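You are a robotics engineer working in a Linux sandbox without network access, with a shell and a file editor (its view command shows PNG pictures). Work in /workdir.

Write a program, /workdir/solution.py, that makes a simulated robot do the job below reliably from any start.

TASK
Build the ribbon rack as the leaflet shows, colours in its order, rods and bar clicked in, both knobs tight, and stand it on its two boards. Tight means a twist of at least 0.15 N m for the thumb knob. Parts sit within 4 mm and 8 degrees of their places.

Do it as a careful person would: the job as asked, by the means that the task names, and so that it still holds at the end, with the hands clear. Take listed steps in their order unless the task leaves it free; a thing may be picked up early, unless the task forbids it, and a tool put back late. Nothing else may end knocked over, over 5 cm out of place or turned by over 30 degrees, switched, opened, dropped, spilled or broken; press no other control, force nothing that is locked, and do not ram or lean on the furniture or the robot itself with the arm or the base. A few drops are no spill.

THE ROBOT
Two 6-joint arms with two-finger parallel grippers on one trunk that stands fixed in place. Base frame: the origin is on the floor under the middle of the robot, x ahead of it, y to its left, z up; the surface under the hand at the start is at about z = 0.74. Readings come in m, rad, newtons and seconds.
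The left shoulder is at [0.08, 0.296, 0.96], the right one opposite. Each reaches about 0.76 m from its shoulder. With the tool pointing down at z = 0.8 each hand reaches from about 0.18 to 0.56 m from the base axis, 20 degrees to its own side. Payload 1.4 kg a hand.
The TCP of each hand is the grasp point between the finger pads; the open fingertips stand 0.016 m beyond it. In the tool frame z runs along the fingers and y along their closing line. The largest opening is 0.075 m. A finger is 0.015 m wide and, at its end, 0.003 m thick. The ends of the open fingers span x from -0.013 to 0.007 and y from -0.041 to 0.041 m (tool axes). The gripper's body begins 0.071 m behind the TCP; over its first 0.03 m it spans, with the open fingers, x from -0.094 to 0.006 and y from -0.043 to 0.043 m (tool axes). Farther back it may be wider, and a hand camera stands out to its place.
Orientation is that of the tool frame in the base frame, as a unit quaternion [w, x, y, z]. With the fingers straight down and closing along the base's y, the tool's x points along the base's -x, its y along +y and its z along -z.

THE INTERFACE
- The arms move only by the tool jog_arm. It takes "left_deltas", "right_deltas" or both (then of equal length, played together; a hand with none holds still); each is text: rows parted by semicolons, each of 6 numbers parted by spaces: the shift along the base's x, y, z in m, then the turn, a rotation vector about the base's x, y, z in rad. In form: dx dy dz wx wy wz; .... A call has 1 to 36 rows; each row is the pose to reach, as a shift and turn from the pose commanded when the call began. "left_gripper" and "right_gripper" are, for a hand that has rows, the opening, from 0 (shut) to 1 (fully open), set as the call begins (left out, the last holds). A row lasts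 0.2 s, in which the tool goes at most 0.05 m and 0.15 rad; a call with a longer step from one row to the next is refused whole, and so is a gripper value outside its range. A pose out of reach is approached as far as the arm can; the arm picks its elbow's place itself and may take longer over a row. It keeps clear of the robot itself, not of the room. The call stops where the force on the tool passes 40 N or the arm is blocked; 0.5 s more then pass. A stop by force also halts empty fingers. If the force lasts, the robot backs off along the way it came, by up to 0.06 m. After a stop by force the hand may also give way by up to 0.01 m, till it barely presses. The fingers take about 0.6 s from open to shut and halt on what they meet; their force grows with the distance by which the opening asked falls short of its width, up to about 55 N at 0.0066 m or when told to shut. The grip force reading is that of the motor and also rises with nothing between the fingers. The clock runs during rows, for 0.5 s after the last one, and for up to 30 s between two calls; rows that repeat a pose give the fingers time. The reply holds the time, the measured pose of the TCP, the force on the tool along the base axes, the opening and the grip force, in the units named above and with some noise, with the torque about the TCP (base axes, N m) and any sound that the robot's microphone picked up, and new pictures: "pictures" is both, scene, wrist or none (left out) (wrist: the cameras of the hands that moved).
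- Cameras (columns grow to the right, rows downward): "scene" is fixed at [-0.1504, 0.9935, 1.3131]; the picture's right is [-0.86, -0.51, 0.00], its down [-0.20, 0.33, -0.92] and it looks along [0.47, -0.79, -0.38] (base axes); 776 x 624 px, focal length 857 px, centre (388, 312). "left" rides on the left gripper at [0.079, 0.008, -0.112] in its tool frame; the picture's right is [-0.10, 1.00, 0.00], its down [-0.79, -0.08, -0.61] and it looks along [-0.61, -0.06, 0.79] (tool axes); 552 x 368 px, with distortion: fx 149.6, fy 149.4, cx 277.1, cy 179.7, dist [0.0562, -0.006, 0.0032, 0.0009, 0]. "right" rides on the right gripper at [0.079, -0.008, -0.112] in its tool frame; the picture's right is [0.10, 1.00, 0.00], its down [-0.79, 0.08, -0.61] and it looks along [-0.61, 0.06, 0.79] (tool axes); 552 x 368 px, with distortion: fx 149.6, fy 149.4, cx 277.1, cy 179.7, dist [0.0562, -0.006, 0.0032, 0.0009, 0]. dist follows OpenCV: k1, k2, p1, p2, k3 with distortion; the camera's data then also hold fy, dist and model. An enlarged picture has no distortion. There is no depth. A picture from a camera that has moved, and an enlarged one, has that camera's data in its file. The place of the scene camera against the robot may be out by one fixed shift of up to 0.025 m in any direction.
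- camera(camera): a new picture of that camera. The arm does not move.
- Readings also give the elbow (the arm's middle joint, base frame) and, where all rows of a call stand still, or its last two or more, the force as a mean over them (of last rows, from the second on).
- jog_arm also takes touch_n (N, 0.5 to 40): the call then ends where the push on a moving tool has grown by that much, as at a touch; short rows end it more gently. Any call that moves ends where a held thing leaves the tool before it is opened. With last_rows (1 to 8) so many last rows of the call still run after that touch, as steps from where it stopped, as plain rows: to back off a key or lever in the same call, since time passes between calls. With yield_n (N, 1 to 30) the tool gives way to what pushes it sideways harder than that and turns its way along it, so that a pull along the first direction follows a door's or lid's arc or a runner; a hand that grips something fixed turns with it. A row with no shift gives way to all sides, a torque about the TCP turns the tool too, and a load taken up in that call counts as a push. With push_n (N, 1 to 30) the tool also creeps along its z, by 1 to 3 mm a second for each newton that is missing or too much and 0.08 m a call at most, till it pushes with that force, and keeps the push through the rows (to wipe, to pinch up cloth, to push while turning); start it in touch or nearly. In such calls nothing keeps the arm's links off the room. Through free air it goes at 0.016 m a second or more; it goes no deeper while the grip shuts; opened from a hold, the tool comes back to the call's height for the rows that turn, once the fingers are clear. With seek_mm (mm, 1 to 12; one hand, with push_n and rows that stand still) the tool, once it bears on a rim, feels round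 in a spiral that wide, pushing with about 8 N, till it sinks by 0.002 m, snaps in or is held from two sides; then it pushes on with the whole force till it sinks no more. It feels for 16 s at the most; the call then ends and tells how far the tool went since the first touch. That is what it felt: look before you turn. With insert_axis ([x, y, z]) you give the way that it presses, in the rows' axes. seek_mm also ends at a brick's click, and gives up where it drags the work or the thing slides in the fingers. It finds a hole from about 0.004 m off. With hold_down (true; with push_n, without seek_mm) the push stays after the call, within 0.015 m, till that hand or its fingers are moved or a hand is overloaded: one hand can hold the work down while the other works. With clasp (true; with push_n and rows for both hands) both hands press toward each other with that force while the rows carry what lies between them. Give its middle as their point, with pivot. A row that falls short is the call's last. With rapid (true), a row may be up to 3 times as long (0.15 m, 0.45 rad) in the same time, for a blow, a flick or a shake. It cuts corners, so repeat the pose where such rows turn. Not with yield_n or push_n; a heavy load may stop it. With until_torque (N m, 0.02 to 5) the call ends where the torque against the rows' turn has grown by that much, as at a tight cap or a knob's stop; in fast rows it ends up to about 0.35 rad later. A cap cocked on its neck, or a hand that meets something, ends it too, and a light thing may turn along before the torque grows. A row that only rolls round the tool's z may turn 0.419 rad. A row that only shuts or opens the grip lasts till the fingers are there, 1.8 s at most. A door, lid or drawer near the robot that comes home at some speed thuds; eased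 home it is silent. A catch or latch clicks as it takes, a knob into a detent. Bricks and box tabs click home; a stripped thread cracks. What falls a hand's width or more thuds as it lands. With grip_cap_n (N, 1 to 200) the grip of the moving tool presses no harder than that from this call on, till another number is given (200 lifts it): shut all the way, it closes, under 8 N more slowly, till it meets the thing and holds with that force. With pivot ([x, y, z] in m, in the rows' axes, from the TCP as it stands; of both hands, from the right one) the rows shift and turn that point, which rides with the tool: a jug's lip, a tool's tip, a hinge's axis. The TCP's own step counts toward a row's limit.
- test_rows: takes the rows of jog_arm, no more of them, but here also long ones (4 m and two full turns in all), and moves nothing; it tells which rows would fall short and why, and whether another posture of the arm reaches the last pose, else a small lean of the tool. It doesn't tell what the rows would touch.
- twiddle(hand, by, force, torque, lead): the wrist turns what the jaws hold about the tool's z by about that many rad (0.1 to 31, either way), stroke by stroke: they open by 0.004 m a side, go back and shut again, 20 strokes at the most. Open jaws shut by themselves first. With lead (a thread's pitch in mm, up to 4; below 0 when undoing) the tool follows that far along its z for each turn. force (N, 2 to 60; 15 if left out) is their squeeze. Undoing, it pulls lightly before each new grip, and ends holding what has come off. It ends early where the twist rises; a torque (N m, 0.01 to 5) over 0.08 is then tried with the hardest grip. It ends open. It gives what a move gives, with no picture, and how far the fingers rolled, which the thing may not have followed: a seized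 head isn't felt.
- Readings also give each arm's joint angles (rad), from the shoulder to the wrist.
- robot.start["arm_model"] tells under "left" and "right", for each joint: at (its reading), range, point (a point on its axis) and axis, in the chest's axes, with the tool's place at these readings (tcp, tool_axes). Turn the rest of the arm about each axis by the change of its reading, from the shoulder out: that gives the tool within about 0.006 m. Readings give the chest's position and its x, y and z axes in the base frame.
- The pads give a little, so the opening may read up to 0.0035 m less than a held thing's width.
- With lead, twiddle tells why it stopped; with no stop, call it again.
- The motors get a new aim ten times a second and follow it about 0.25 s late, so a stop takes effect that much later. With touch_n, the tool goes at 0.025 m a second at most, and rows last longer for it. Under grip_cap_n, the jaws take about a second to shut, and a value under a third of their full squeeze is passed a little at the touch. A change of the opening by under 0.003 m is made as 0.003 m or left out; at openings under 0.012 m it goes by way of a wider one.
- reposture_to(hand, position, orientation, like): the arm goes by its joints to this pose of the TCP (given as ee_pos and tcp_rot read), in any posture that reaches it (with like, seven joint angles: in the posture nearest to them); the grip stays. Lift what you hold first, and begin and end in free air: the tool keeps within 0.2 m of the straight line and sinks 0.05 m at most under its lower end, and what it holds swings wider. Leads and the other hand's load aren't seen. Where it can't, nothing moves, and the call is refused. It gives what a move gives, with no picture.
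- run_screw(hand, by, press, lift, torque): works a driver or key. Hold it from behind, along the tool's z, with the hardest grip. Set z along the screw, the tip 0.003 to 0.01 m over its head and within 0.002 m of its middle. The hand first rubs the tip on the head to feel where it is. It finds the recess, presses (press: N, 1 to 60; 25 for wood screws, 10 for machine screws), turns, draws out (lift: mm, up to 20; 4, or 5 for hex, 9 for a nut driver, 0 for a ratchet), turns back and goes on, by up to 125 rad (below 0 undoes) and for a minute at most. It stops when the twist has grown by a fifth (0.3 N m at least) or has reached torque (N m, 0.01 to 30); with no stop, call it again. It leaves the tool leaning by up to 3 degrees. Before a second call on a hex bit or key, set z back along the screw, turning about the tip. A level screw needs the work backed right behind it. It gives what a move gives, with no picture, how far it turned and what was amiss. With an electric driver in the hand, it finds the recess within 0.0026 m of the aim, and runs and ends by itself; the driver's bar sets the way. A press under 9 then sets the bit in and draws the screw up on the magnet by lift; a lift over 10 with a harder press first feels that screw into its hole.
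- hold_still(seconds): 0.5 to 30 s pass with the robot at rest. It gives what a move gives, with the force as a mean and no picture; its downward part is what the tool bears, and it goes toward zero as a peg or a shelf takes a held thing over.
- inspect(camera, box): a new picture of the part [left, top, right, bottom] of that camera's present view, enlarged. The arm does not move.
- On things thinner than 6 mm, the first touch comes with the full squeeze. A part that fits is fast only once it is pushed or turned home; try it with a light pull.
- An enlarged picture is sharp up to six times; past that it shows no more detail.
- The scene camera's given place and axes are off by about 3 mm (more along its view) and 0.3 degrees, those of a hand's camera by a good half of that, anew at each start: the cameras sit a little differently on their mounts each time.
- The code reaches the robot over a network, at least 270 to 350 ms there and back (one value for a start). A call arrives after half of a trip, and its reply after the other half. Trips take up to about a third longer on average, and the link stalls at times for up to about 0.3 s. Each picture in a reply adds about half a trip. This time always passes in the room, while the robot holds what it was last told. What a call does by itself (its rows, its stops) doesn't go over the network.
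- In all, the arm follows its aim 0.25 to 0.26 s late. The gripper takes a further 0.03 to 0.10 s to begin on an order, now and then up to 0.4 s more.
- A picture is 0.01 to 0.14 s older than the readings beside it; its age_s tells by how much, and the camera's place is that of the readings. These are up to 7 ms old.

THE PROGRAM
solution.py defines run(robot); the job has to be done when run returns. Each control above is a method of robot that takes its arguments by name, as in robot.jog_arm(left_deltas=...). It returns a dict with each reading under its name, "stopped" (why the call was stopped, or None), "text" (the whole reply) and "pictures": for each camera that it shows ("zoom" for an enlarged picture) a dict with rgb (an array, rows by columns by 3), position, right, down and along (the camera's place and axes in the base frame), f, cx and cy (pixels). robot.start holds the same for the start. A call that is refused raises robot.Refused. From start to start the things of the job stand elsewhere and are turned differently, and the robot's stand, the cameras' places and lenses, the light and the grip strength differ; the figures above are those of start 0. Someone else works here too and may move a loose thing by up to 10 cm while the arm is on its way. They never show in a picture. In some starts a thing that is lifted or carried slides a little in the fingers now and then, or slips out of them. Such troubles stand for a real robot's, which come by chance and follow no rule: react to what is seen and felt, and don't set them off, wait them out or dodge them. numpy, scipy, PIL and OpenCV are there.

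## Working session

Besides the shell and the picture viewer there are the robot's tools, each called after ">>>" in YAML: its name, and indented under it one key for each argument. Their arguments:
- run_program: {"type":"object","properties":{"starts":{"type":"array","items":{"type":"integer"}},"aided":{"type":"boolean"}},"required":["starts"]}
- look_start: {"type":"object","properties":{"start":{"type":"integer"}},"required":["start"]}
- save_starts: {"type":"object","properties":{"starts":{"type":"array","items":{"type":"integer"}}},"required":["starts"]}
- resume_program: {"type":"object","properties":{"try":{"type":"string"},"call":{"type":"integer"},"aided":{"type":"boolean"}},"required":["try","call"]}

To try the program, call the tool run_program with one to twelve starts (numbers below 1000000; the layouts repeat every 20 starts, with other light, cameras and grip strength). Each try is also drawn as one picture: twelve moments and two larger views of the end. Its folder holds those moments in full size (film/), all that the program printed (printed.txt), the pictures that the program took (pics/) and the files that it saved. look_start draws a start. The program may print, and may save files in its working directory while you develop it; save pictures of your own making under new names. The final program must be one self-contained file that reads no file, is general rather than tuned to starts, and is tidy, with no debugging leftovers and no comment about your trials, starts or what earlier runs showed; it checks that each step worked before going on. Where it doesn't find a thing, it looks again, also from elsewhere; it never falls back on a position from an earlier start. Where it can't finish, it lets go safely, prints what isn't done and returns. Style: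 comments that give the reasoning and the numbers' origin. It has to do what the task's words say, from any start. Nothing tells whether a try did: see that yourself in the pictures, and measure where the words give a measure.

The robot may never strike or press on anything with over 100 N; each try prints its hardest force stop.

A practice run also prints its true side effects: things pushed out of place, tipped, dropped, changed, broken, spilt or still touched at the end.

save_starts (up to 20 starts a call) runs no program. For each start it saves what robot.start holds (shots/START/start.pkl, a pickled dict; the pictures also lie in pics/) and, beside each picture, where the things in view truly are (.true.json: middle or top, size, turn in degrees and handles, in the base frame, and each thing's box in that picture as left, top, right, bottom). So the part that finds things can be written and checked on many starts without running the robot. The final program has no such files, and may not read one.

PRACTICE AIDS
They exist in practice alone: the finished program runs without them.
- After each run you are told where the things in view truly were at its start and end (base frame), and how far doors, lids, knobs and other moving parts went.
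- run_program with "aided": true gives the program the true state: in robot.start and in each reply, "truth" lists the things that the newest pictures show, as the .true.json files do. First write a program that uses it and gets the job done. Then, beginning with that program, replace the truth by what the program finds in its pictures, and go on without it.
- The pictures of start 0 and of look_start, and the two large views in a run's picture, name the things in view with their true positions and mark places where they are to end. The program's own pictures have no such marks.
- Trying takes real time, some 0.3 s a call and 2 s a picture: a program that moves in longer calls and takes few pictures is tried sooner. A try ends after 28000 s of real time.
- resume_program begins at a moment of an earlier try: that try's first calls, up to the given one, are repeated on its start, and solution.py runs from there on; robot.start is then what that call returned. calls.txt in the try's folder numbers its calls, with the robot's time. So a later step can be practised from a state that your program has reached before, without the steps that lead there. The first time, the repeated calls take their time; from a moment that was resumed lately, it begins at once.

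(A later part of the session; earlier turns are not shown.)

```bash
cd /workdir && cat src/a_head.py src/b_belief.py src/c_shapes.py
```

```text
"""Builds the ribbon rack and stands it up.

The arms' readings are off by degrees and millimetres, while the fits allow about one millimetre. So every part is
matched edge by edge in enlarged pictures of the hand cameras, and one Kalman filter learns from these matches where
the parts are, how they lie in the fingers and how each arm's readings err.
"""
from contextlib import suppress
from functools import partial
from itertools import groupby, islice

import cv2
import numpy as np
from scipy.linalg import block_diag
from scipy.ndimage import gaussian_filter1d, map_coordinates
from scipy.spatial import ConvexHull
from scipy.spatial.transform import Rotation

MM = 0.001
DEG = np.pi / 180
UP = np.array([0.0, 0.0, 1.0])
TABLE = 0.74            # given; an error in it is taken up by the arms' estimated offsets
TRAY = TABLE + 4 * MM   # floor of both trays


class Mishap(Exception):
    """Something is not as it should be, so the present step has to be begun again."""


class Trouble(Exception):
    """A step could not be done, even after trying again."""


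# ---------------------------------------------------------------------------------------------------------------------
# Poses are 4 x 4 matrices. A twist is a small shift and turn (6 numbers) along the base axes.

def turn(vector):
    return Rotation.from_rotvec(vector).as_matrix()


def turn_of(matrix):
    return Rotation.from_matrix(matrix).as_rotvec()


def pose(position=(0, 0, 0), axes=None):
    result = np.eye(4)
    result[:3, 3] = position
    if axes is not None:
        result[:3, :3] = axes
    return result


def inverse(frame):
    return pose(-frame[:3, :3].T @ frame[:3, 3], frame[:3, :3].T)


def put(frame, points):
    return np.asarray(points) @ frame[:3, :3].T + frame[:3, 3]


def nudged(frame, twist):
    return pose(frame[:3, 3] + twist[:3], turn(twist[3:]) @ frame[:3, :3])


def shifted(frame, shift):
    return pose(frame[:3, 3] + shift, frame[:3, :3])


def swivelled(frame, point, vector):
    """A frame turned about an axis through a point."""
    return pose(point, turn(vector)) @ pose(np.negative(point)) @ frame


def twist_between(start, end):
    return np.r_[end[:3, 3] - start[:3, 3], turn_of(end[:3, :3] @ start[:3, :3].T)]


def steps(start, end, stride):
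    """Poses on the straight way from one to the other, at most `stride` and 0.12 rad apart."""
    leg = twist_between(start, end)
    count = int(np.ceil(max(np.linalg.norm(leg[:3]) / stride, np.linalg.norm(leg[3:]) / 0.12, 1)))
    return [nudged(start, leg * (step + 1) / count) for step in range(count)]


def lever(offset):
    """Matrix that restates a twist for a point that lies `offset` away."""
    result = np.eye(6)
    result[:3, 3:] = np.cross(np.eye(3), offset).T
    return result


def squared_up(matrix):
    """Nearest true rotation to a matrix of rounded axes."""
    left, _, right = np.linalg.svd(matrix)
    return left @ right


def unit(vectors):
    return vectors / np.maximum(np.linalg.norm(vectors, axis=-1, keepdims=True), 1e-12)


def wrapped(angle):
    return (angle + np.pi) % (2 * np.pi) - np.pi


def yaw_of(direction):
    return np.arctan2(direction[1], direction[0])


def angle_between(a, b):
    return np.arctan2(np.linalg.norm(np.cross(a, b)), np.dot(a, b))


def swing(start, end):
    """Shortest rotation that takes one direction to another."""
    return turn(unit(np.cross(start, end)) * angle_between(start, end))


def tool_axes(yaw, pitch=0.0):
    """Fingers down, camera looking toward `yaw`; `pitch` leans the fingertips that way."""
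    return turn(yaw * UP) @ turn([0, -pitch, 0]) @ np.diag([-1.0, 1.0, -1.0])


def doubt(across, along, tilt, spin):
    """Standard deviations of a pose in its own axes: mm across and along its z, degrees across and about its z."""
    return np.array([across * MM, across * MM, along * MM, tilt * DEG, tilt * DEG, spin * DEG])


# ---------------------------------------------------------------------------------------------------------------------
# What is known, and how well.

class Belief:
    """Kalman filter over the errors of all its members, which keep their own best estimates."""

    def __init__(self):
        self.cov = np.zeros((0, 0))
        self.members = []

    def enrol(self, member, sigma):
        """Makes room for a member's errors, and tells where."""
        self.cov = block_diag(self.cov, np.diag(np.square(sigma)))
        self.members.append(member)
        return slice(len(self.cov) - len(sigma), len(self.cov))

    def learn(self, observe):
        """Takes in a measurement. `observe` gives, at the present estimates, how the errors move the measured
        quantity, the measurement's inverse covariance, and that times what the estimates miss. First corrections are
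        too large for one straight step, so it is repeated."""
        total = np.zeros(len(self.cov))
        for _ in range(3):
            sway, weight, pull = observe()
            spread = self.cov @ sway.T
            gain = spread @ np.linalg.inv(np.eye(len(pull)) + weight @ sway @ spread)
            step = gain @ (pull + weight @ sway @ total) - total
            total += step
            for member in self.members:
                member.correct(step[member.slot])
        self.cov -= gain @ weight @ spread.T
        self.cov = (self.cov + self.cov.T) / 2


class Frame:
    """An uncertain pose that rides on a parent: an arm, another frame, or the table (None)."""

    def __init__(self, belief, parent=None, local=None, sigma=np.zeros(6)):
        self.belief = belief
        self.parent = parent
        self.local = pose() if local is None else local
        self.slot = belief.enrol(self, sigma)

    @property
    def pose(self):
        return self.local if self.parent is None else self.parent.pose @ self.local

    @property
    def position(self):
        return self.pose[:3, 3]

    @property
    def axis(self):
        return self.pose[:3, 2]

    def sway(self, point):
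        """How the filter's errors move this frame, as a twist at `point`."""
        result = np.zeros((6, len(self.belief.cov))) if self.parent is None else self.parent.sway(point)
        here = self.pose
        result[:, self.slot] += lever(point - here[:3, 3]) @ np.kron(np.eye(2), here[:3, :3])
        return result

    def correct(self, step):
        self.local = self.local @ pose(step[:3], turn(step[3:]))

    def loosen(self, sigma):
        """It may have moved by about this much since it was last seen."""
        self.belief.cov[self.slot, self.slot] += np.diag(np.square(sigma))

    def assume(self, parent, local, sigma):
        """Forgets the estimate and starts from this one."""
        self.parent, self.local = parent, local
        self.belief.cov[self.slot, :] = 0
        self.belief.cov[:, self.slot] = 0
        self.loosen(sigma)

    def attach(self, parent):
        """Rides on another parent from now on; what is known of its pose carries over."""
        here = self.pose
        sway = self.sway(here[:3, 3])
        if parent is not None:
            sway -= parent.sway(here[:3, 3])
        change = np.eye(len(self.belief.cov))
        change[self.slot] = np.kron(np.eye(2), here[:3, :3].T) @ sway
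        self.belief.cov = change @ self.belief.cov @ change.T
        self.parent, self.local = parent, here if parent is None else inverse(parent.pose) @ here


# ---------------------------------------------------------------------------------------------------------------------
# The parts' shapes, measured in enlarged pictures. z runs along the rods.

# Paint: hue in degrees, its tolerance, and the least saturation (about two thirds of what the part shows).
PAINTS = {"teal": (185, 22, 0.26), "wood": (31, 11, 0.25), "red": (-2, 13, 0.40), "orange": (22, 10, 0.42),
          "yellow": (48, 11, 0.45), "green": (133, 26, 0.26), "blue": (225, 16, 0.38), "purple": (269, 20, 0.30),
          "pink": (333, 14, 0.24), "knob": (2, 13, 0.24)}

# Boards: origin under the middle, x toward the square-cornered edge that they stand on, y away from the bar.
BOARD_WIDTH, BOARD_LENGTH, BOARD_THICK = 58 * MM, 172 * MM, 14 * MM
HOLES = {name: np.array([-3, y, 0]) * MM for name, y in (("bar", -68), ("middle", -16), ("far", 50))}
# Rods and bar: origin at the lower shoulder, which comes to rest on the teal board.
TENON, SPAN, STUD, PIN = 12 * MM, 92 * MM, 25 * MM, 12 * MM
ROLL_RADIUS = 26 * MM
ROLL_HEIGHTS = {"red": 18 * MM, "orange": 22 * MM, "yellow": 24 * MM, "green": 26 * MM,
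                "purple": 26 * MM, "blue": 24 * MM, "pink": 22 * MM, "black": 18 * MM}
KNOB_RADIUS, KNOB_FOOT, KNOB_HEIGHT = 12.7 * MM, 4 * MM, 15 * MM
TRAY_WIDTH, TRAY_RIM, SOCKET = 180 * MM, 11 * MM, 14 * MM

EDGE_STEP = 1 * MM
# One row for each point on an edge. `out` leads off the painted face; `border` tells that the paint ends there.
EDGE = np.dtype([("at", float, 3), ("along", float, 3), ("out", float, 3), ("paint", "U8"), ("border", bool)])


def edges(at, along, out, paint, border=True):
    result = np.zeros(len(at), EDGE)
    result["at"], result["along"], result["out"], result["paint"], result["border"] = at, along, out, paint, border
    return result


def circle(radius, centre=(0, 0), start=0.0, sweep=2 * np.pi):
    count = int(max(24, radius * sweep / EDGE_STEP))
    angles = start + sweep * (np.arange(count) + 0.5) / count
    return np.asarray(centre)[:2] + radius * np.c_[np.cos(angles), np.sin(angles)]


def screens(planes, eye, points):
    """Which points a convex body hides from the eye. It is given by its planes: normal . x + offset <= 0 inside."""
    at_eye = planes[:, :3] @ eye + planes[:, 3]
    closing = at_eye - (points @ planes[:, :3].T + planes[:, 3])
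    share = at_eye / np.where(np.abs(closing) < 1e-12, 1e-12, closing)
    enter = np.where(closing >= 0, share, 0).max(axis=1)
    leave = np.where(closing < 0, share, 1).min(axis=1)
    return np.maximum(enter, 0) < np.minimum(leave, 1)


class Prism:
    """A convex outline (anticlockwise) drawn out along z. `rims` tells whether its lower and upper rim show clearly."""

    def __init__(self, outline, low, high, paint, rims=(True, True)):
        self.low, self.high, self.paint, self.rims = low, high, paint, rims
        self.corners = np.c_[outline, np.zeros(len(outline))]
        sides = np.roll(self.corners, -1, axis=0) - self.corners
        self.normals = np.cross(unit(sides), UP)
        counts = np.maximum(1, np.round(np.linalg.norm(sides, axis=1) / EDGE_STEP)).astype(int)
        self.side = np.repeat(np.arange(len(sides)), counts)
        shares = np.concatenate([(np.arange(count) + 0.5) / count for count in counts])
        self.rim = self.corners[self.side] + shares[:, None] * sides[self.side]
        offsets = -(self.normals * self.corners).sum(axis=1)
        self.planes = np.r_[np.c_[self.normals, offsets], [[0, 0, 1, -high], [0, 0, -1, low]]]
        # The skin is a sparse set of points on the surface, for measuring how near a hand comes.
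        loop = self.rim[::4]
        self.skin = np.concatenate([loop + z * UP for z in np.linspace(low, high, 2 + int((high - low) / (8 * MM)))]
                                   + [loop[::2] * share + high * UP for share in (0.2, 0.6)])

    def edges(self, eye):
        facing = (self.normals * (eye - self.corners)).sum(axis=1) > 0
        front, out = facing[self.side], self.normals[self.side]
        found = []
        for height, way, clear in ((self.low, -1, self.rims[0]), (self.high, 1, self.rims[1])):
            face_seen = (eye[2] - height) * way > 0
            rim = edges(self.rim + height * UP, np.cross(UP, out), out if face_seen else way * UP, self.paint,
                        front != face_seen)
            found.append(rim[clear & (front | face_seen)])
        heights = np.arange(self.low + EDGE_STEP / 2, self.high, EDGE_STEP)[:, None]
        for corner in np.flatnonzero(facing != np.roll(facing, 1)):
            out = unit(self.normals[corner] + self.normals[corner - 1])
            found.append(edges(self.corners[corner] + heights * UP, UP, out, self.paint))
        return np.concatenate(found)


class Marking:
    """Edges that hide nothing: a ring on a face, or a traced line."""

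    planes, skin = None, np.zeros((0, 3))

    def __init__(self, points, seen_from=None):
        self.points, self.seen_from = points, seen_from

    def edges(self, eye):
        if self.seen_from is None:
            return self.points
        # A face that is seen at a grazing angle shows its markings too squashed to use.
        return self.points[unit(eye - self.points["at"]) @ self.seen_from > 0.2]


def drum(radius, low, high, paint, rims=(True, True)):
    return Prism(circle(radius), low, high, paint, rims)


def ring(radius, height, paint, painted_inside, centre=(0, 0), face=1):
    flat = circle(radius, centre)
    out = unit(np.c_[flat - np.asarray(centre)[:2], np.zeros(len(flat))])
    points = edges(np.c_[flat, np.full(len(flat), height)], np.cross(UP, out), out if painted_inside else -out, paint)
    return Marking(points, face * UP)


def board_shape(paint, bore):
    x, y, wide, tight = BOARD_WIDTH / 2, BOARD_LENGTH / 2, 24 * MM, 11.6 * MM
    outline = np.r_[[[x, -y], [x, y]], circle(wide, (wide - x, y - wide), np.pi / 2, np.pi / 2),
                    circle(tight, (tight - x, tight - y), np.pi, np.pi / 2)]
    # The paint ends at the foot of each hole's 1 mm chamfer.
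    holes = [ring(bore, BOARD_THICK - 1 * MM, paint, False, centre) for centre in HOLES.values()]
    return [Prism(outline, 0, BOARD_THICK, paint)] + holes


def rod_shape(paint, radius, tip):
    chamfer = 1.2 * MM
    return [drum(4 * MM, chamfer - TENON, 0, paint, (True, False)),
            drum(radius, 0, SPAN - chamfer, paint),
            drum(3 * MM, SPAN, SPAN + tip - chamfer, "metal", (False, False)),
            drum(3 * MM - chamfer, SPAN + tip - chamfer / 2, SPAN + tip, "metal", (False, True))]


def roll_shape(colour):
    height = ROLL_HEIGHTS[colour]
    # Each face is a coloured ring between a cream hub and a cream rim.
    faces = [ring(radius, z, colour, inside, face=face) for radius, inside in ((11 * MM, False), (24 * MM, True))
             for z, face in ((height, 1), (0, -1))]
    return [drum(25.2 * MM, 2 * MM, height - 2 * MM, colour, (False, False))] + faces


def tray_shape(length):
    """Only the rim matters. Origin in the middle, x along the tray."""
    corners = np.array([[1, -1], [1, 1], [-1, 1], [-1, -1]]) * [length / 2, TRAY_WIDTH / 2]
    shape = Prism(corners, 0, TRAY_RIM, "metal")
    shape.skin = shape.rim[::3] + TRAY_RIM * UP
    return [shape]


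def knob_shape():
    return [drum(KNOB_RADIUS, KNOB_FOOT, KNOB_HEIGHT - 0.8 * MM, "knob"), ring(3.3 * MM, KNOB_HEIGHT, "knob", False)]


class Part(Frame):
    """A frame with a shape. It takes part in pictures only once it has been found."""

    def __init__(self, belief, kind, name, shape, paint):
        super().__init__(belief)
        self.kind, self.name, self.shape, self.paint = kind, name, shape, paint
        self.skin = np.concatenate([piece.skin for piece in shape])
        self.rough = 0.3 * MM if kind == "knob" else 0     # a knob's flutes stray this far from its outline
        self.round = kind in ("rod", "roll", "knob")
        self.found = False
        self.fallen = False     # it may lie on its side, or aslant on something
        self.sunk = False       # a rod's tenon is out of sight in a socket

    def loosen(self, sigma):
        if self.parent is None:
            # On the table, across and along mean level and upright, however the part lies.
            sigma = np.sqrt(np.kron(np.eye(2), self.local[:3, :3].T ** 2) @ sigma ** 2)
        # How a round part is turned about its axis neither shows nor matters.
        super().loosen(sigma * [1, 1, 1, 1, 1, not self.round])

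    @property
    def on_side(self):
        return abs(self.axis[2]) < 0.7

    def rides_on(self, carrier):
        return self.parent is carrier or isinstance(self.parent, Part) and self.parent.rides_on(carrier)

    def edges(self, eye):
        """The edges that face the eye, in base axes."""
        here = self.pose
        result = np.concatenate([piece.edges(put(inverse(here), eye)) for piece in self.shape])
        if self.sunk:
            result = result[result["at"][:, 2] > -0.1 * MM]
        result["at"] = put(here, result["at"])
        result["along"] = result["along"] @ here[:3, :3].T
        result["out"] = result["out"] @ here[:3, :3].T
        return result

    def hides(self, eye, points, margin):
        """Which points lie behind this part, grown by `margin`."""
        back = inverse(self.pose)
        eye, points = put(back, eye), put(back, points)
        hidden = np.zeros(len(points), bool)
        for piece in self.shape:
            if piece.planes is not None:
                hidden |= screens(piece.planes - [0, 0, 0, margin], eye, points)
        return hidden
```

```bash
cd /workdir && cat src/d_vision.py
```

```text
# ---------------------------------------------------------------------------------------------------------------------
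# Pictures, and matching parts in them.

def soft(value, limit, width):
    """A soft test of value > limit."""
    return np.clip((value - limit) / width + 0.5, 0, 1)


def sample(image, pixels):
    """Values between the pixels; a pixel's middle lies at half coordinates."""
    return map_coordinates(image, [pixels[..., 1] - 0.5, pixels[..., 0] - 0.5], order=1, mode="nearest")


def white_balance(rgb):
    """Gains that make the table grey: it is the bright, nearly colourless area in the picture's upper half."""
    upper = rgb[:len(rgb) // 2].reshape(-1, 3).astype(np.float32)
    bright = upper.max(axis=1)
    table = (bright > np.percentile(bright, 60)) & (upper.min(axis=1) > 0.7 * bright)
    white = np.median(upper[table], axis=0) if table.any() else np.ones(3)
    return (white.mean() / white).astype(np.float32)


class Lens:
    """Maps points in a camera's own axes to pixels and back."""

    def __init__(self, data):
        self.focal = np.array([data["f"], data.get("fy", data["f"])])
        self.centre = np.array([data["cx"], data["cy"]])
        self.distortion = np.array(data.get("dist", np.zeros(5)), float)
        self.size = np.array(data["rgb"].shape[1::-1])

    def distort(self, flat):
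        k1, k2, p1, p2, k3 = self.distortion
        x, y = flat[..., 0], flat[..., 1]
        r2 = x * x + y * y
        bulge = 1 + np.minimum(r2, 5) * (k1 + np.minimum(r2, 5) * (k2 + np.minimum(r2, 5) * k3))
        return np.stack([x * bulge + 2 * p1 * x * y + p2 * (r2 + 2 * x * x),
                         y * bulge + p1 * (r2 + 2 * y * y) + 2 * p2 * x * y], axis=-1)

    def project(self, points):
        return self.distort(points[..., :2] / np.maximum(points[..., 2:], 1e-3)) * self.focal + self.centre

    def rays(self, pixels):
        target = (np.asarray(pixels, float) - self.centre) / self.focal
        flat = target.copy()
        for _ in range(8):
            flat += 0.9 * (target - self.distort(flat))
        return np.concatenate([flat, np.ones(flat.shape[:-1] + (1,))], axis=-1)


class Picture:
    """One picture of a hand's camera. It is valid until that arm moves."""

    def __init__(self, data, camera, gains):
        self.lens, self.camera = Lens(data), camera
        self.rgb = data["rgb"].astype(np.float32) * gains
        self.hsv = cv2.cvtColor(cv2.GaussianBlur(self.rgb, (0, 0), 0.8) / 255, cv2.COLOR_RGB2HSV)
        self.white = np.percentile(self.hsv[..., 2], 90)
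        self.cache = {}

    def project(self, points):
        return self.lens.project(put(inverse(self.camera.pose), points))

    def on_level(self, pixels, height):
        """Where the pixels' rays meet a level plane (far away for rays that do not)."""
        rays = self.lens.rays(pixels) @ self.camera.pose[:3, :3].T
        eye = self.camera.position
        return eye + rays * ((height - eye[2]) / np.minimum(rays[..., 2:], -1e-3))

    def paint(self, name, lenient=False):
        """How well each pixel fits a paint, from 0 to 1. The lenient test is for a part whose place is known. In a
        hand's shadow all is very dark, so that black is only what is darker than its neighbours, and the bluish room
        light shifts a pale hue by up to 25 degrees; the glossy teal looks half as strong at a grazing angle."""
        if (name, lenient) not in self.cache:
            hue, saturation, value = np.moveaxis(self.hsv, 2, 0)
            value = value / self.white
            if name in ("black", "finger"):
                limit = 0.4
                if lenient and name == "black":
                    limit = np.minimum(limit, 1.5 * cv2.erode(value, np.ones((17, 17))) + 0.07)
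                fit = soft(limit, value, 0.35 * limit)
            elif name == "metal":
                # A colourless streak, lighter or darker than what is round it.
                around = cv2.medianBlur(np.clip(value * 200, 0, 255).astype(np.uint8), 21) / 200
                fit = soft(np.abs(value - around), 0.08, 0.04) * soft(0.25, saturation, 0.1)
            else:
                (middle, tolerance, least), darkest = PAINTS[name], 0.16
                if lenient:
                    tolerance += 18 if name == "pink" else 8
                    least, darkest = least / 2 if name == "teal" else least, 0.04
                off = np.abs((hue - middle + 180) % 360 - 180)
                fit = soft(tolerance, off, 6) * soft(saturation, least, 0.1) * soft(value, darkest, 0.05)
            self.cache[name, lenient] = fit
        return self.cache[name, lenient]

    def grain(self, blur):
        """Edge strength by direction (xx, xy, yy), capped so that faint edges count nearly as much as bold ones."""
        if blur not in self.cache:
            smooth = cv2.GaussianBlur(self.rgb, (0, 0), 1.2)
            dx, dy = (cv2.Sobel(smooth, -1, a, b, scale=0.125) for a, b in ((1, 0), (0, 1)))
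            tensor = np.stack([(dx * dx).sum(2), (dx * dy).sum(2), (dy * dy).sum(2)], axis=2)
            tensor /= tensor[..., :1] + tensor[..., 2:] + 16
            self.cache[blur] = cv2.GaussianBlur(tensor, (0, 0), blur)
        return self.cache[blur]

    def painted(self, points, inside, outside):
        """How well the pixels on both sides of edges fit their paint. Bare metal may look like anything."""
        result = np.ones(inside.shape[:-1])
        for name in set(points["paint"]) - {"metal"}:
            these, fit = points["paint"] == name, self.paint(name, lenient=True)
            border = points["border"][these, None]
            result[these] = sample(fit, inside[these]) * (1 - 0.7 * border * sample(fit, outside[these]))
        return result


class Outline:
    """A part's visible edges in a picture, and how they move with a twist of the part."""

    SPACING = 4     # pixels between edge points; closer ones would tell nothing new

    def __init__(self, picture, part, others):
        eye, origin = picture.camera.position, part.position
        # What is fixed to the teal board is matched along with it, as the board itself comes to be mostly hidden.
        whole = [part] + [other for other in others if other.parent is part and other.kind in ("rod", "board")]
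        points = np.concatenate([piece.edges(eye) for piece in whole])
        pixels = picture.project(points["at"])
        keep = np.all((pixels > 4) & (pixels < picture.lens.size - 4), axis=1)
        points, pixels = points[keep], pixels[keep]
        cells = np.c_[np.floor(pixels / self.SPACING), points["border"]]
        keep = np.sort(np.unique(cells, axis=0, return_index=True)[1])
        points = points[keep]
        # A part's own pieces are shrunk and the sight lines ended early, so that an edge does not hide itself.
        short = points["at"] + 2.5 * MM * unit(eye - points["at"])
        hidden = np.zeros(len(points), bool)
        for other in {*whole, *others}:
            hidden |= other.hides(eye, short, (-0.2 if other in whole else 0.6) * MM)
        points = points[~hidden]
        pixels, step = picture.project(points["at"]), 0.1 * MM
        by_shift = np.stack([picture.project(points["at"] + step * e) - pixels for e in np.eye(3)], axis=2) / step
        by_turn = np.cross((points["at"] - origin)[:, None, :], by_shift)
        along = unit(np.einsum("nij,nj->ni", by_shift, points["along"]))
        normals = np.c_[along[:, 1], -along[:, 0]]
        normals *= np.sign(np.einsum("ni,nij,nj->n", normals, by_shift, points["out"]))[:, None]
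        # Two edges that run side by side a few pixels apart would be mistaken for each other.
        across, lengthwise = (np.abs(axes @ pixels.T - (axes * pixels).sum(axis=1)[:, None])
                              for axes in (normals, along))
        parallel = np.abs(normals @ normals.T) > 0.97
        keep = ~(parallel & (across > 0.8) & (across < 3.5) & (lengthwise < self.SPACING)).any(axis=1)
        self.points, self.pixels, self.normals = points[keep], pixels[keep], normals[keep]
        self.motion = np.concatenate([by_shift, by_turn], axis=2)[keep]
        self.slopes = np.einsum("ni,nij->nj", self.normals, self.motion)
        # Points along a long side all say the same; those on ends, corners and holes are worth more. An edge between
        # two faces of one paint shows only in some light, and bare metal mirrors what is round it.
        worth = (parallel & (across < 4))[keep].sum(axis=1) ** -0.6
        worth *= np.where(self.points["border"], 1, 0.2) * np.where(self.points["paint"] == "metal", 0.5, 1)
        self.worth = worth / max(worth.sum(), 1e-9)

    def rate(self, picture, twists, blur):
        """A rough score for each of many twists."""
        few = np.searchsorted(np.cumsum(self.worth), (np.arange(100) + 0.5) / 100)
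        normals = self.normals[few, None]
        pixels = self.pixels[few, None] + np.einsum("nij,mj->nmi", self.motion[few], twists)
        column, row = np.moveaxis(np.clip(pixels, 0, picture.lens.size - 1).astype(int), 2, 0)
        tensor = picture.grain(blur)[row, column]
        x, y = normals[..., 0], normals[..., 1]
        across = tensor[..., 0] * x * x + 2 * tensor[..., 1] * x * y + tensor[..., 2] * y * y
        gap = (1.5 + blur / 2) * normals
        return (across * (0.1 + picture.painted(self.points[few], pixels - gap, pixels + gap))).mean(axis=0)

    def roughly(self, picture, spread):
        """The best twist within a covariance, by sampling ever more closely round the best samples."""
        random = np.random.default_rng(0)
        values, vectors = np.linalg.eigh(spread)
        root = vectors * np.sqrt(np.maximum(values, 0))
        reach = np.sqrt(np.mean(np.square(self.slopes @ root).sum(axis=1)))
        best, scale = np.zeros((1, 6)), 1.3
        while True:
            blur = int(np.clip(reach * scale / 4, 1, 6))
            trials = best[random.integers(len(best), size=500)] + scale * random.normal(size=(500, 6))
            trials = np.r_[best, trials]
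            scores = self.rate(picture, trials @ root.T, blur) * np.exp(-np.square(trials).sum(axis=1) / 150)
            best, scale = trials[np.argsort(-scores)[:8]], scale / 2.2
            if reach * scale < 0.7:
                return root @ best[0]

    def measure(self, picture, window):
        """For each point: how far off along its normal the edge really is, and how sure that is."""
        steps = np.arange(-window - 4, window + 4.1, 0.5)
        normals = self.normals[:, None]
        line = self.pixels[:, None] + steps[None, :, None] * normals
        sideways = normals[..., ::-1] * [1, -1]
        profile = np.stack([sum(sample(picture.rgb[..., c], line + k * sideways) for k in (-1, 0, 1)) / 3
                            for c in range(3)], axis=2)
        slope = 2 * np.linalg.norm(gaussian_filter1d(profile, 1.6, axis=1, order=1), axis=2)
        peak = (slope >= np.roll(slope, 1, axis=1)) & (slope > np.roll(slope, -1, axis=1)) & (np.abs(steps) <= window)
        sure = peak * soft(slope, 3, 4) * picture.painted(self.points, line - 2.5 * normals, line + 2.5 * normals)
        pick = (sure * np.sqrt(slope) * np.exp(-np.square(steps / window))).argmax(axis=1)
        pick = np.clip(pick, 5, len(steps) - 6)
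        rows = np.arange(len(pick))
        # The lens blurs light, not the picture's gamma-coded values: the edge is the middle of the step in light.
        light = (profile[rows[:, None], pick[:, None] + np.arange(-5, 6)] / 255) ** 2.2
        rise = np.maximum(np.einsum("nsc,nc->ns", np.diff(light, axis=1), light[:, -1] - light[:, 0]), 0) ** 2
        middle = rise @ (np.arange(10) - 4.5) / np.maximum(rise.sum(axis=1), 1e-20) / 2
        return steps[pick] + middle, sure[rows, pick]


class Match:
    """Fits one part in one picture, starting from the estimate. Nothing is changed until `accept`."""

    EDGE_NOISE = 0.35                           # pixels
    INDEPENDENT = 40                            # neighbouring points share their errors: count at most this many
    FLOOR = doubt(0.12, 0.12, 0.08, 0.08)       # the shapes and the lens are known no better

    def __init__(self, picture, part, others, search=None):
        self.part, self.camera, self.quality, self.count = part, picture.camera, 0.0, 0
        start, sway = part.local, self.sway()
        self.spread = sway @ part.belief.cov @ sway.T + np.diag(self.FLOOR ** 2)
        self.twist = np.zeros(6)
        spread = self.spread
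        if search is not None:
            spread = np.linalg.inv(np.linalg.inv(spread) + np.diag(search ** -2.0))
        base, carrier = part.pose, pose() if part.parent is None else part.parent.pose
        try:
            for window in (None, 5, 3, 2):
                part.local = inverse(carrier) @ nudged(base, self.twist)
                self.outline = Outline(picture, part, others)
                self.count = len(self.outline.points)
                if self.count < 10:
                    self.quality = 0.0
                    return
                if window is None:
                    self.twist = self.outline.roughly(picture, spread)
                else:
                    self.refine(picture, window)
        finally:
            part.local = start
        self.pose = nudged(base, self.twist)

    def refine(self, picture, window):
        rough = self.part.rough * np.linalg.norm(self.outline.slopes[:, :3], axis=1).max()
        offsets, sure = self.outline.measure(picture, window + rough)
        # A seventh unknown takes up how much wider or narrower the blur makes the whole part look.
        slopes = np.c_[self.outline.slopes, np.ones(self.count)]
        offsets = offsets + slopes[:, :6] @ self.twist
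        prior = np.zeros((7, 7))
        prior[:6, :6], prior[6, 6] = np.linalg.inv(self.spread), 0.25 ** -2
        solution = np.r_[self.twist, 0]
        for tolerance in np.geomspace(window, max(0.8, window / 3), 6) + 2 * rough:
            self.misses = offsets - slopes @ solution
            weights = sure / (1 + np.square(self.misses / tolerance)) ** 2
            weights *= min(1, self.INDEPENDENT / max(weights.sum(), 1e-9)) / (self.EDGE_NOISE + rough / 2) ** 2
            weight, pull = slopes.T @ (weights[:, None] * slopes), slopes.T @ (weights * offsets)
            solution = np.linalg.solve(weight + prior, pull)
        self.twist = solution[:6]
        share = weight[:6, 6] / (weight[6, 6] + prior[6, 6])
        self.weight, self.pull = weight[:6, :6] - np.outer(share, weight[6, :6]), pull[:6] - share * pull[6]
        self.hits = (sure > 0.25) & (np.abs(self.misses) < 1.2 + rough)
        self.quality = self.hits @ self.outline.worth
        self.surprise = np.sqrt(self.twist @ prior[:6, :6] @ self.twist)

    def sway(self):
        return self.part.sway(self.part.position) - self.camera.sway(self.part.position)

    def accept(self):
        # What was measured is the part's pose against the camera, so it moves along as the camera's is corrected.
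        damping = np.linalg.inv(np.eye(6) + self.weight @ np.diag(self.FLOOR ** 2))
        weight, slope = damping @ self.weight, damping @ (self.pull - self.weight @ self.twist)
        from_base = inverse(self.camera.pose)

        def observe():
            change = self.camera.pose @ from_base
            back = np.kron(np.eye(2), change[:3, :3].T)
            return back @ self.sway(), weight, slope + weight @ back @ twist_between(self.part.pose, change @ self.pose)

        self.part.belief.learn(observe)
```

```bash
cd /workdir && cat src/e_arm.py
```

```text
# ---------------------------------------------------------------------------------------------------------------------
# The arms.

OPENING = 75 * MM
PAD_GIVE = 1.2 * MM     # the opening reads this much less than a held part's width


class Block:
    """A convex piece of a hand. It hides things and can bump into them."""

    def __init__(self, corners):
        self.corners = np.asarray(corners, float)
        hull = ConvexHull(self.corners)
        self.planes = np.unique(hull.equations.round(9), axis=0)
        self.skin = (np.random.default_rng(0).dirichlet([0.4] * 3, 24) @ self.corners[hull.simplices]).reshape(-1, 3)

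    def edges(self, eye):
        return np.zeros(0, EDGE)

    def distance(self, points):
        """From the nearest of these points; below zero if one is inside. Round corners it comes out a little short."""
        return (points @ self.planes[:, :3].T + self.planes[:, 3]).max(axis=1).min(initial=1.0)


def taper(*sections):
    """A block through rectangles (z, x from, x to, y from, y to) in mm, in tool axes."""
    return Block([np.array([x, y, z]) * MM for z, x0, x1, y0, y1 in sections for x in (x0, x1) for y in (y0, y1)])


# A finger on the +y or -y side, from its pad outward. Its shape is traced from the hand's own pictures.
FINGERS = {side: [taper((16, -6, 7, 0, 3 * side), (-14, -28, 7, 0, 8.5 * side)),
                  taper((-14, -28, 7, 0, 8.5 * side), (-62, -75, 7, 0, 33 * side))] for side in (1, -1)}


def finger_trace(side):
    """The edges of an open fingertip that its camera sees against the table."""
    lines = []
    for start, end, out in (((6.6, 3.35, 9.8), (6.6, 7.45, -13), (0, 1, 0)), ((4.4, 0, 15.2), (-3, 0, 15.2), (0, 0, 1))):
        start, end = np.array([start, end]) * [1, side, 1] * MM
        points = np.linspace(start, end, 24)
        lines.append(edges(points + [0, side * OPENING / 2, 0], unit(end - start), np.multiply(out, [1, side, 1]),
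                           "finger"))
    return Marking(np.concatenate(lines))


def camera_pose(data):
    return pose(data["position"], squared_up(np.c_[data["right"], data["down"], data["along"]]))


# The rest of a hand: the palm with the fingers' rails, the wrist with its motor, and the camera.
BODY = [taper((-62, -94, 6, -75, 75), (-101, -94, 6, -75, 75)),
        taper((-101, -80, -6, -37, 37), (-190, -125, -6, -37, 37), (-270, -85, -6, -37, 37)),
        taper((-97, 64, 96, -22, 22), (-132, 64, 100, -22, 22))]
# The plate that the arms stand on overhangs the table's edge.
PLATE = Block([[x, y, z] for x in (-0.3, 0.16) for y in (-0.5, 0.5) for z in (0.80, 0.857)])


class Arm:
    """One arm: what it reads, how those readings err, and its moves. All poses given to it are true poses."""

    JOINTS = [0, 1, 3, 4, 5, 6]         # the third of the seven readings is no real joint
    # The errors: each joint's zero, the shoulder's place, the sag of the four loaded joints, and a rest that changes
    # from move to move.
    ZEROS, SHOULDER, SAG, REST = slice(0, 6), slice(6, 12), slice(12, 16), slice(16, 22)
    DRIFT = doubt(0.8, 0.8, 0.2, 0.2)
    STIFFNESS = np.array([80, 80, 80, 10, 10, 10])      # N m per rad, from the force read against the lag
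    PLAY = doubt(0.4, 0.2, 0.06, 0.08)      # the gears' play, at each move

    def __init__(self, robot, belief, side):
        self.robot, self.belief, self.side = robot, belief, side
        self.sign = 1 if side == "left" else -1     # the right arm is the left one's mirror image
        model, chest = robot.start["arm_model"][side], np.array(robot.start["chest position"])
        self.zero, self.limits, self.points, axes = (np.array(model[key], float)[self.JOINTS]
                                                     for key in ("at", "range", "point", "axis"))
        self.points, self.axes = self.points + chest, unit(axes)
        self.tool = pose(model["tcp"] + chest, squared_up(np.array(model["tool_axes"]).T))
        self.errors = np.zeros(22)
        self.slot = belief.enrol(self, np.r_[[2.2 * DEG] * 6, doubt(5, 5, 0.6, 0.6), [0.6 * DEG] * 4, self.DRIFT])
        self.fingers = [Part(belief, "hand", "finger", FINGERS[sign], "black") for sign in (1, -1)]
        self.body = Part(belief, "hand", "palm", BODY[:2], "black")
        self.tips = Part(belief, "hand", "fingertips", [finger_trace(1), finger_trace(-1)], "black")
        for part in self.fingers + [self.body, self.tips]:
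            part.parent = self
        self.angles, self.shots = self.zero, 1
        self.read(robot.start)
        self.command, self.droop = self.reading, np.zeros(6)
        data = robot.start["pictures"][side]
        self.mount = inverse(self.reading) @ camera_pose(data)
        self.camera = Frame(belief, self, self.mount, doubt(1.5, 3, 0.2, 0.2))
        self.lens, self.gains = Lens(data), white_balance(data["rgb"])

    def read(self, reply):
        w, x, y, z = reply[self.side + "_tcp_rot"]
        self.reading = pose(reply[self.side + "_ee_pos"], Rotation.from_quat([x, y, z, w]).as_matrix())
        self.width = reply[self.side + "_gripper_width"]
        self.force = np.array(reply[self.side + "_wrist_force"])
        self.torque = np.array(reply[self.side + "_torque"])
        angles = np.array(reply[self.side + "_joint angles"])[self.JOINTS]
        # The changing rest is forgotten as the joints move on, over about a quarter of a radian.
        moved = np.linalg.norm(angles - self.angles)
        kept = np.exp(-moved / 0.25)
        rest = slice(self.slot.start + self.REST.start, self.slot.stop)
        self.errors[self.REST] *= kept
        self.belief.cov[rest, :] *= kept
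        self.belief.cov[:, rest] *= kept
        self.belief.cov[rest, rest] += np.diag(self.DRIFT ** 2 * (1 - kept ** 2) + self.PLAY ** 2 * min(1, moved / 0.005))
        self.angles = angles
        for finger, sign in zip(self.fingers, (1, -1)):
            finger.local = pose([0, sign * self.width / 2, 0])
        self.correct(0)

    def correct(self, step):
        self.errors += step
        self.pose, self.by_error = self.truly(self.reading, self.angles)

    def sway(self, point):
        result = np.zeros((6, len(self.belief.cov)))
        result[:, self.slot] = lever(point - self.pose[:3, 3]) @ self.by_error
        return result

    def kinematics(self, angles):
        """The tool's pose at these joint angles, and its twist for each joint."""
        chain, axes, points = pose(), [], []
        for axis, point, spin in zip(self.axes, self.points, turn(self.axes * (angles - self.zero)[:, None])):
            axes.append(chain[:3, :3] @ axis)
            points.append(put(chain, point))
            chain = chain @ pose(point - spin @ point, spin)
        tool = chain @ self.tool
        return tool, np.c_[np.cross(axes, tool[:3, 3] - points), axes].T

    def solve(self, reading):
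        """Joint angles for a reading, and by how much the arm is too short for it. The first joint turns the plane in
        which the next three work; the axes of the last two meet in that plane, at the hub."""
        foot, shoulder, elbow, wrist = self.points[:4]
        hub = self.points[5] + self.axes[5] * np.dot(self.points[4] - self.points[5], self.axes[5])
        upper, fore, last = np.linalg.norm([elbow - shoulder, wrist - elbow, hub - wrist], axis=1)
        kink = self.zero[2] - angle_between(elbow - shoulder, wrist - elbow)
        hub = put(reading @ inverse(self.tool), hub)
        bearing = yaw_of(hub - foot)
        axes = turn(-bearing * UP) @ reading[:3, :3]
        dip = np.pi / 2 + wrapped(np.arctan2(axes[0, 2], axes[2, 2]) - np.pi / 2)
        out = np.linalg.norm((hub - foot)[:2]) - np.linalg.norm((shoulder - foot)[:2]) - last * np.sin(dip)
        rise = hub[2] - shoulder[2] - last * np.cos(dip)
        bend = np.arccos(np.clip((out ** 2 + rise ** 2 - upper ** 2 - fore ** 2) / (2 * upper * fore), -1, 1))
        lean = np.arctan2(out, rise) - np.arctan2(fore * np.sin(bend), upper + fore * np.cos(bend))
        angles = [-self.sign * bearing, lean, bend + kink, dip - lean - bend - kink, np.arccos(-self.sign * axes[1, 2]),
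                  self.sign * np.arctan2(-axes[1, 0], axes[1, 1])]
        return np.array(angles), max(0, np.hypot(out, rise) - upper - fore)

    def truly(self, reading, angles):
        """The true pose behind a reading, and its twist for each of the errors."""
        nominal, jacobian = self.kinematics(angles)
        load = jacobian[2, 1:5] / 0.3       # the lever of the hand's weight on each joint, in units of 0.3 m
        bent, jacobian = self.kinematics(angles + self.errors[self.ZEROS] + np.r_[0, self.errors[self.SAG] * load, 0])
        tool = bent @ inverse(nominal) @ reading
        from_shoulder = lever(tool[:3, 3] - self.points[0])
        tool = nudged(tool, from_shoulder @ self.errors[self.SHOULDER] + self.errors[self.REST])
        return tool, np.c_[jacobian, from_shoulder, jacobian[:, 1:5] * load, np.eye(6)]

    def reading_for(self, target, rounds=3):
        reading = target
        for _ in range(rounds):
            reading = nudged(reading, twist_between(self.truly(reading, self.solve(reading)[0])[0], target))
        return reading

    def leeway(self, target):
        """How far (rad) the joints stay from their limits at this pose; below zero if it is out of reach. A nearly
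        straight elbow counts as a limit, as small corrections would need large swings of it."""
        angles, short = self.solve(self.reading_for(target, rounds=1))
        spare = min((angles - self.limits[:, 0]).min(), (self.limits[:, 1] - angles).min(), angles[2] - 0.5)
        return spare - short / (50 * MM)

    def order(self, control, **arguments):
        reply = getattr(self.robot, control)(**arguments)
        self.read(reply)
        if reply["stopped"]:
            self.command, self.droop = self.reading, np.zeros(6)
        return reply

    def jog(self, commands, opening=None, **options):
        """Plays commanded poses, one to a row. The reply's text is that of all the calls this takes."""
        if opening is not None:
            options[self.side + "_gripper"] = float(np.clip(opening / OPENING, 0, 1))
        text = ""
        for first in range(0, len(commands), 36):
            rows = commands[first:first + 36]
            options[self.side + "_deltas"] = ";".join(
                " ".join(f"{value:.5f}" for value in twist_between(self.command, row)) for row in rows)
            self.command = rows[-1]
            reply = self.order("jog_arm", **options)
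            text += reply["text"]
            if reply["stopped"]:
                break
        return {**reply, "text": text}

    def wobble(self, rows, sizes):
        """Rows with a to and fro of all joints (sizes in mrad) laid over them. Dry friction holds a joint up to
        7 mrad off its aim; a wobble that dies away leaves it within about one."""
        shake = self.kinematics(self.solve(rows[-1])[0])[1] @ np.array([0.6, 1, -1, 0.8, 0.8, 0.8]) / 1000
        return [nudged(row, shake * size * (-1) ** count) for count, (row, size) in enumerate(zip(rows, sizes))]

    def command_for(self, target):
        return nudged(self.reading_for(target), self.droop)

    def move(self, *targets, stride=30 * MM, exact=False, **options):
        """Goes through true poses. An exact move is for free air only."""
        rows = [self.command]
        for target in targets:
            # The arm trails its aim, so it would cut a corner where the aim did not wait.
            rows += rows[-1:] * (len(rows) > 1) + steps(rows[-1], self.command_for(target), stride)
        end = rows[-1:]
        if exact:
            rows += end * 2 + self.wobble(end * 8, np.linspace(10, 3, 8))
        reply = self.jog(rows[1:] + end * 3, **options)
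        if exact and not reply["stopped"]:
            # Part of what is missing is friction, which will be different next time.
            self.droop += 0.6 * (twist_between(self.reading, self.command) - self.droop)
        return reply

    def settle(self, target, within, **options):
        """Exact moves until the tool is near enough."""
        for _ in range(4):
            if np.linalg.norm(twist_between(self.pose, target)[:2]) < within and abs(self.pose[2, 3] - target[2, 3]) < 1.5 * MM:
                break
            if self.move(target, exact=True, **options)["stopped"]:
                break

    def creep(self, target, **options):
        """A slow move that wobbles all the way, so that it keeps to its line and finds a chamfer."""
        rows = steps(self.command, self.command_for(target), 2 * MM)
        rows = self.wobble(rows + rows[-1:] * 6, [8] * len(rows) + [8, 7, 6, 5, 4, 3]) + rows[-1:] * 2
        return self.jog(rows, **options)

    def pressing(self, newtons, reading):
        """The command that pushes straight down on what the tool touches at this reading. The joints are springs, so
        each is aimed as far beyond its place as its share of the load needs. Aiming the tool straight into the work
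        would also push sideways, by about a third."""
        angles = self.solve(reading)[0]
        torques = -newtons * self.truly(reading, angles)[1][2, self.ZEROS]
        beyond = self.kinematics(angles + torques / self.STIFFNESS)[0] @ inverse(self.kinematics(angles)[0])
        return nudged(beyond @ reading, self.droop)

    def press(self, newtons):
        """Pushes straight down; 0 lets off."""
        rows = steps(self.command, self.pressing(newtons, self.reading), 4 * MM)
        return self.jog(rows + rows[-1:] * 3)

    def grip(self, opening, **options):
        return self.jog([self.command], opening, **options)

    def picture(self, points=None, margin=10):
        """A picture enlarged on these points (sharp up to six times), or the whole view."""
        for _ in range(4):
            if points is None:
                data = self.robot.camera(camera=self.side)["pictures"][self.side]
            else:
                data = self.robot.inspect(camera=self.side, box=self.box(points, margin))["pictures"]["zoom"]
            # A picture is a little older than the camera's place that comes with it, so the arm has to be at rest.
            mount = inverse(self.reading) @ camera_pose(data)
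            if np.linalg.norm(mount[:3, 3] - self.mount[:3, 3]) < 1.5 * MM:
                break
            self.order("hold_still", seconds=0.7)
        self.shots += 1
        self.mount = nudged(self.mount, twist_between(self.mount, mount) / self.shots)
        self.reading = camera_pose(data) @ inverse(self.mount)
        self.correct(0)
        return Picture(data, self.camera, self.gains)

    def box(self, points, margin):
        size = self.lens.size
        pixels = np.clip(self.lens.project(put(inverse(self.camera.pose), points)), 0, size)
        low, high = pixels.min(axis=0) - margin, pixels.max(axis=0) + margin
        half = size / 2 * np.clip(((high - low) / size).max(), 1 / 6, 0.9)
        middle = np.clip((low + high) / 2, half, size - half)
        return [int(round(value)) for value in np.r_[middle - half, middle + half]]
```

```bash
cd /workdir && cat src/f_find.py
```

```text
# ---------------------------------------------------------------------------------------------------------------------
# Finding the parts and keeping track of them.

def hull(pixels):
    return cv2.convexHull(pixels.astype(np.float32))


def centroid(outline):
    moments = cv2.moments(outline)
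    return np.float32([moments["m10"], moments["m01"]]) / max(moments["m00"], 1e-6)


def overlap(first, second):
    """Share of their joint area that two convex outlines have in common when they are centred on each other."""
    common = cv2.intersectConvexConvex(first - centroid(first), second - centroid(second))[0]
    return common / max(cv2.contourArea(first) + cv2.contourArea(second) - common, 1)


def rests(part, on_side, step):
    """Poses of a part on a floor at the origin, `step` degrees apart. An upright rod stands in a socket."""
    yaws = [pose(axes=turn(angle * DEG * UP)) for angle in range(0, 360, step)]
    if on_side:
        return [yaw @ pose(part.skin[:, 0].max() * UP, turn([0, np.pi / 2, 0])) for yaw in yaws]
    return [pose(SOCKET * (part.kind == "rod") * UP)] if part.round else yaws


class Bench:
    """The arms and the parts."""

    GOOD = 0.6      # share of a part's visible edges that must be found in a picture

    def __init__(self, robot):
        self.robot, self.belief = robot, Belief()
        belief = self.belief
        self.left, self.right = Arm(robot, belief, "left"), Arm(robot, belief, "right")
        self.arms = [self.left, self.right]
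        self.base = Part(belief, "board", "teal board", board_shape("teal", 4.5 * MM), "teal")
        self.lid = Part(belief, "board", "closing board", board_shape("wood", 4 * MM), "wood")
        self.bar = Part(belief, "rod", "guide bar", rod_shape("metal", 5.5 * MM, PIN), "metal")
        self.rods = [Part(belief, "rod", "rod", rod_shape("wood", 6 * MM, STUD), "wood") for _ in range(2)]
        self.rolls = {colour: Part(belief, "roll", colour + " roll", roll_shape(colour), colour)
                      for colour in ROLL_HEIGHTS}
        self.knobs = [Part(belief, "knob", "knob", knob_shape(), "knob") for _ in range(2)]
        self.parts = [self.base, self.lid, self.bar, *self.rods, *self.rolls.values(), *self.knobs]
        self.trays = [Part(belief, "tray", "tray", tray_shape(length * MM), "metal") for length in (335, 300)]
        self.plate = Part(belief, "robot", "plate", [PLATE], "black")
        self.leaflet = (0.5, -0.5)      # x of its foot and y of its right end, at the least
        self.surveyed = False

    def solids(self):
        hands = [part for arm in self.arms for part in arm.fingers + [arm.body]]
        return hands + [self.plate] + [part for part in self.parts if part.found]

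    def riders(self, carrier):
        return [part for part in self.parts if part.found and part.rides_on(carrier)]

    def place_trays(self):
        """Both trays are laid out the same way every time, so the parts on them tell where they are."""
        centres = np.array([roll.position[:2] for roll in self.rolls.values()])
        middle = centres.mean(axis=0)
        along = np.linalg.svd(centres - middle)[2][0]
        self.trays[0].local = pose([*middle, TABLE], turn(yaw_of(along) * UP))
        # The three sockets stand in a row across the rod tray, 112 mm beyond its middle.
        first, second, third = sorted((rod.position for rod in self.rods + [self.bar]), key=lambda at: at[1])
        axes = turn((yaw_of(third - first) - np.pi / 2) * UP)
        self.trays[1].local = pose([*(second - 112 * MM * axes[:, 0])[:2], TABLE], axes)
        self.surveyed = True
        # The leaflet stands at least 65 mm behind the sockets, and ends at most 100 mm to the right of the middle one.
        self.leaflet = (second[0] + 65 * MM, second[1] - 100 * MM)
        for part in self.parts:
            self.place_leaflet(part)

    def place_leaflet(self, part):
        """The leaflet stands behind all parts but those to its right, which leave room for a hand beside it."""
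        foot, end = self.leaflet
        if part.position[1] > end:
            self.leaflet = (max(foot, put(part.pose, part.skin)[:, 0].max() + 10 * MM), end)
        elif part.position[0] > foot - 65 * MM:
            self.leaflet = (foot, max(end, part.position[1] + 85 * MM))

    def floor(self, point):
        """Height of the table, or of a tray's floor, at a point."""
        spots = [put(inverse(tray.pose), [*point[:2], TRAY]) for tray in self.trays]
        inside = any((tray.shape[0].planes @ [*spot, 1]).max() < 0 for tray, spot in zip(self.trays, spots))
        return TRAY if inside else TABLE

    def see(self, picture, part):
        """Learns from the part's look in a picture, if it is about where it is thought to be."""
        match = Match(picture, part, [] if part.kind == "hand" else self.solids())
        if match.quality < self.GOOD or match.surprise > 5:
            return False
        match.accept()
        return True

    def look(self, arm, *parts, also=(), margin=10):
        """One picture enlarged on the parts; tells for each whether it was seen."""
        shown = [*parts, *(fixed for fixed in [self.bar, *self.rods, self.lid] if fixed.parent in parts)]
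        picture = arm.picture(np.concatenate([part.edges(arm.camera.position)["at"] for part in shown]), margin)
        seen = [self.see(picture, part) for part in parts]
        for part in also:
            self.see(picture, part)
        return seen

    def patches(self, picture, whole):
        """Outlines of the patches in the paints of these parts, as far as no other part accounts for them."""
        paints = [whole[0].paint] + [part.paint for part in whole if part.paint not in ("metal", "black")]
        mask = np.max([picture.paint(paint) for paint in paints], axis=0) > 0.5
        for known in self.solids():
            points = put(inverse(picture.camera.pose) @ known.pose, known.skin)
            if known not in whole and points[:, 2].min() > 0:
                area = cv2.fillConvexPoly(np.zeros(mask.shape, np.uint8), hull(picture.lens.project(points)).astype(int), 1)
                mask &= cv2.dilate(area, np.ones((3, 3))) * picture.paint(known.paint, lenient=True) < 0.5
        # On the rack, the rolls' cream rims part one paint from the next.
        mask = cv2.morphologyEx(mask.astype(np.uint8), cv2.MORPH_CLOSE, np.ones((5, 5) if whole[1:] else (1, 1)))
        labels = cv2.connectedComponents(mask)[1]
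        return [hull(np.argwhere(labels == label)[:, ::-1] + 0.5)
                for label in np.flatnonzero(np.bincount(labels.ravel()) >= 15)[1:]]

    def guesses(self, picture, part):
        """For each of the likeliest patches, the few poses of a loose part that would explain it."""
        if part is self.bar and not part.fallen:
            # Bare metal has no colour to go by, but the tray's three sockets are evenly spaced in a row.
            first, second = (rod.pose for rod in self.rods)
            ends = [[shifted(a, a[:3, 3] - b[:3, 3])] for a, b in ((first, second), (second, first))]
            return ends if all(rod.found for rod in self.rods) else []
        whole = [part] + self.riders(part)
        # A rod's tenon and stud do not show its paint.
        coat = np.concatenate([put(inverse(part.pose) @ each.pose, each.skin[np.abs(each.skin[:, 2] - SPAN / 2) <= SPAN / 2])
                               for each in whole])[::len(whole)]
        ways = rests(part, False, 10) + rests(part, True, 10) * (part.fallen and part.kind != "board")
        groups = []
        for patch in self.patches(picture, whole):
            rated = []
            for rest in ways:
                middle = put(rest, coat).mean(axis=0)
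                spot = picture.on_level(centroid(patch), TABLE + middle[2])
                # All that belongs to the job lies within this part of the table.
                if 0.12 < spot[0] < 0.68 and -0.7 < spot[1] < 0.47:
                    floor = self.floor(spot) if self.surveyed else TABLE if part is self.base else TRAY
                    guess = shifted(rest, [*(spot - middle)[:2], floor])
                    drawn = hull(picture.project(put(guess, coat)))
                    rated.append((overlap(patch, drawn), shifted(guess, spot - picture.on_level(centroid(drawn), spot[2]))))
            rated.sort(key=lambda pair: -pair[0])
            group = []
            for share, guess in rated:
                if share > max(0.25, 0.7 * rated[0][0]) and all(np.linalg.norm(twist_between(guess, kept)[3:]) > 1 for kept in group):
                    group.append(guess)
            if group:
                groups.append((rated[0][0], group))
        return [group for share, group in sorted(groups, key=lambda pair: -pair[0])[:4]]

    def spot(self, arm, overview, part):
        """Looks for a loose part anywhere in an overview, and checks the guesses in enlarged pictures."""
        # A knob, or a part that has been moved, may lie on the table or on a tray.
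        sigma = doubt(40, 2.5 if part.kind == "knob" or self.surveyed else 0.5, 1 if part.kind == "rod" else 0.2, 30)
        part.found = False
        part.assume(None, part.pose, np.zeros(6))
        for group in self.guesses(overview, part):
            picture = arm.picture(np.concatenate([put(guess, part.skin) for guess in group]), margin=14 + 2 * len(self.riders(part)))
            rated = []
            for guess in group:
                part.assume(None, guess, doubt(40, 6, 6, 30) if part.fallen else sigma)
                part.sunk = part.kind == "rod" and not part.on_side
                match = Match(picture, part, self.solids(), doubt(7, 7, 7, 5))
                # Where other things hide most of a part, the rest of it could be anything.
                if match.count > 0.6 * len(Outline(picture, part, self.riders(part)).points):
                    rated.append((match.quality, match, guess))
            quality, match, guess = max(rated, key=lambda entry: entry[0], default=(0, None, None))
            if quality > self.GOOD + 0.1:
                part.assume(None, guess, doubt(40, 6, 6, 30) if part.fallen else sigma)
                part.sunk, part.found = part.kind == "rod" and not part.on_side, True
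                match.accept()
                return True
        return False
```

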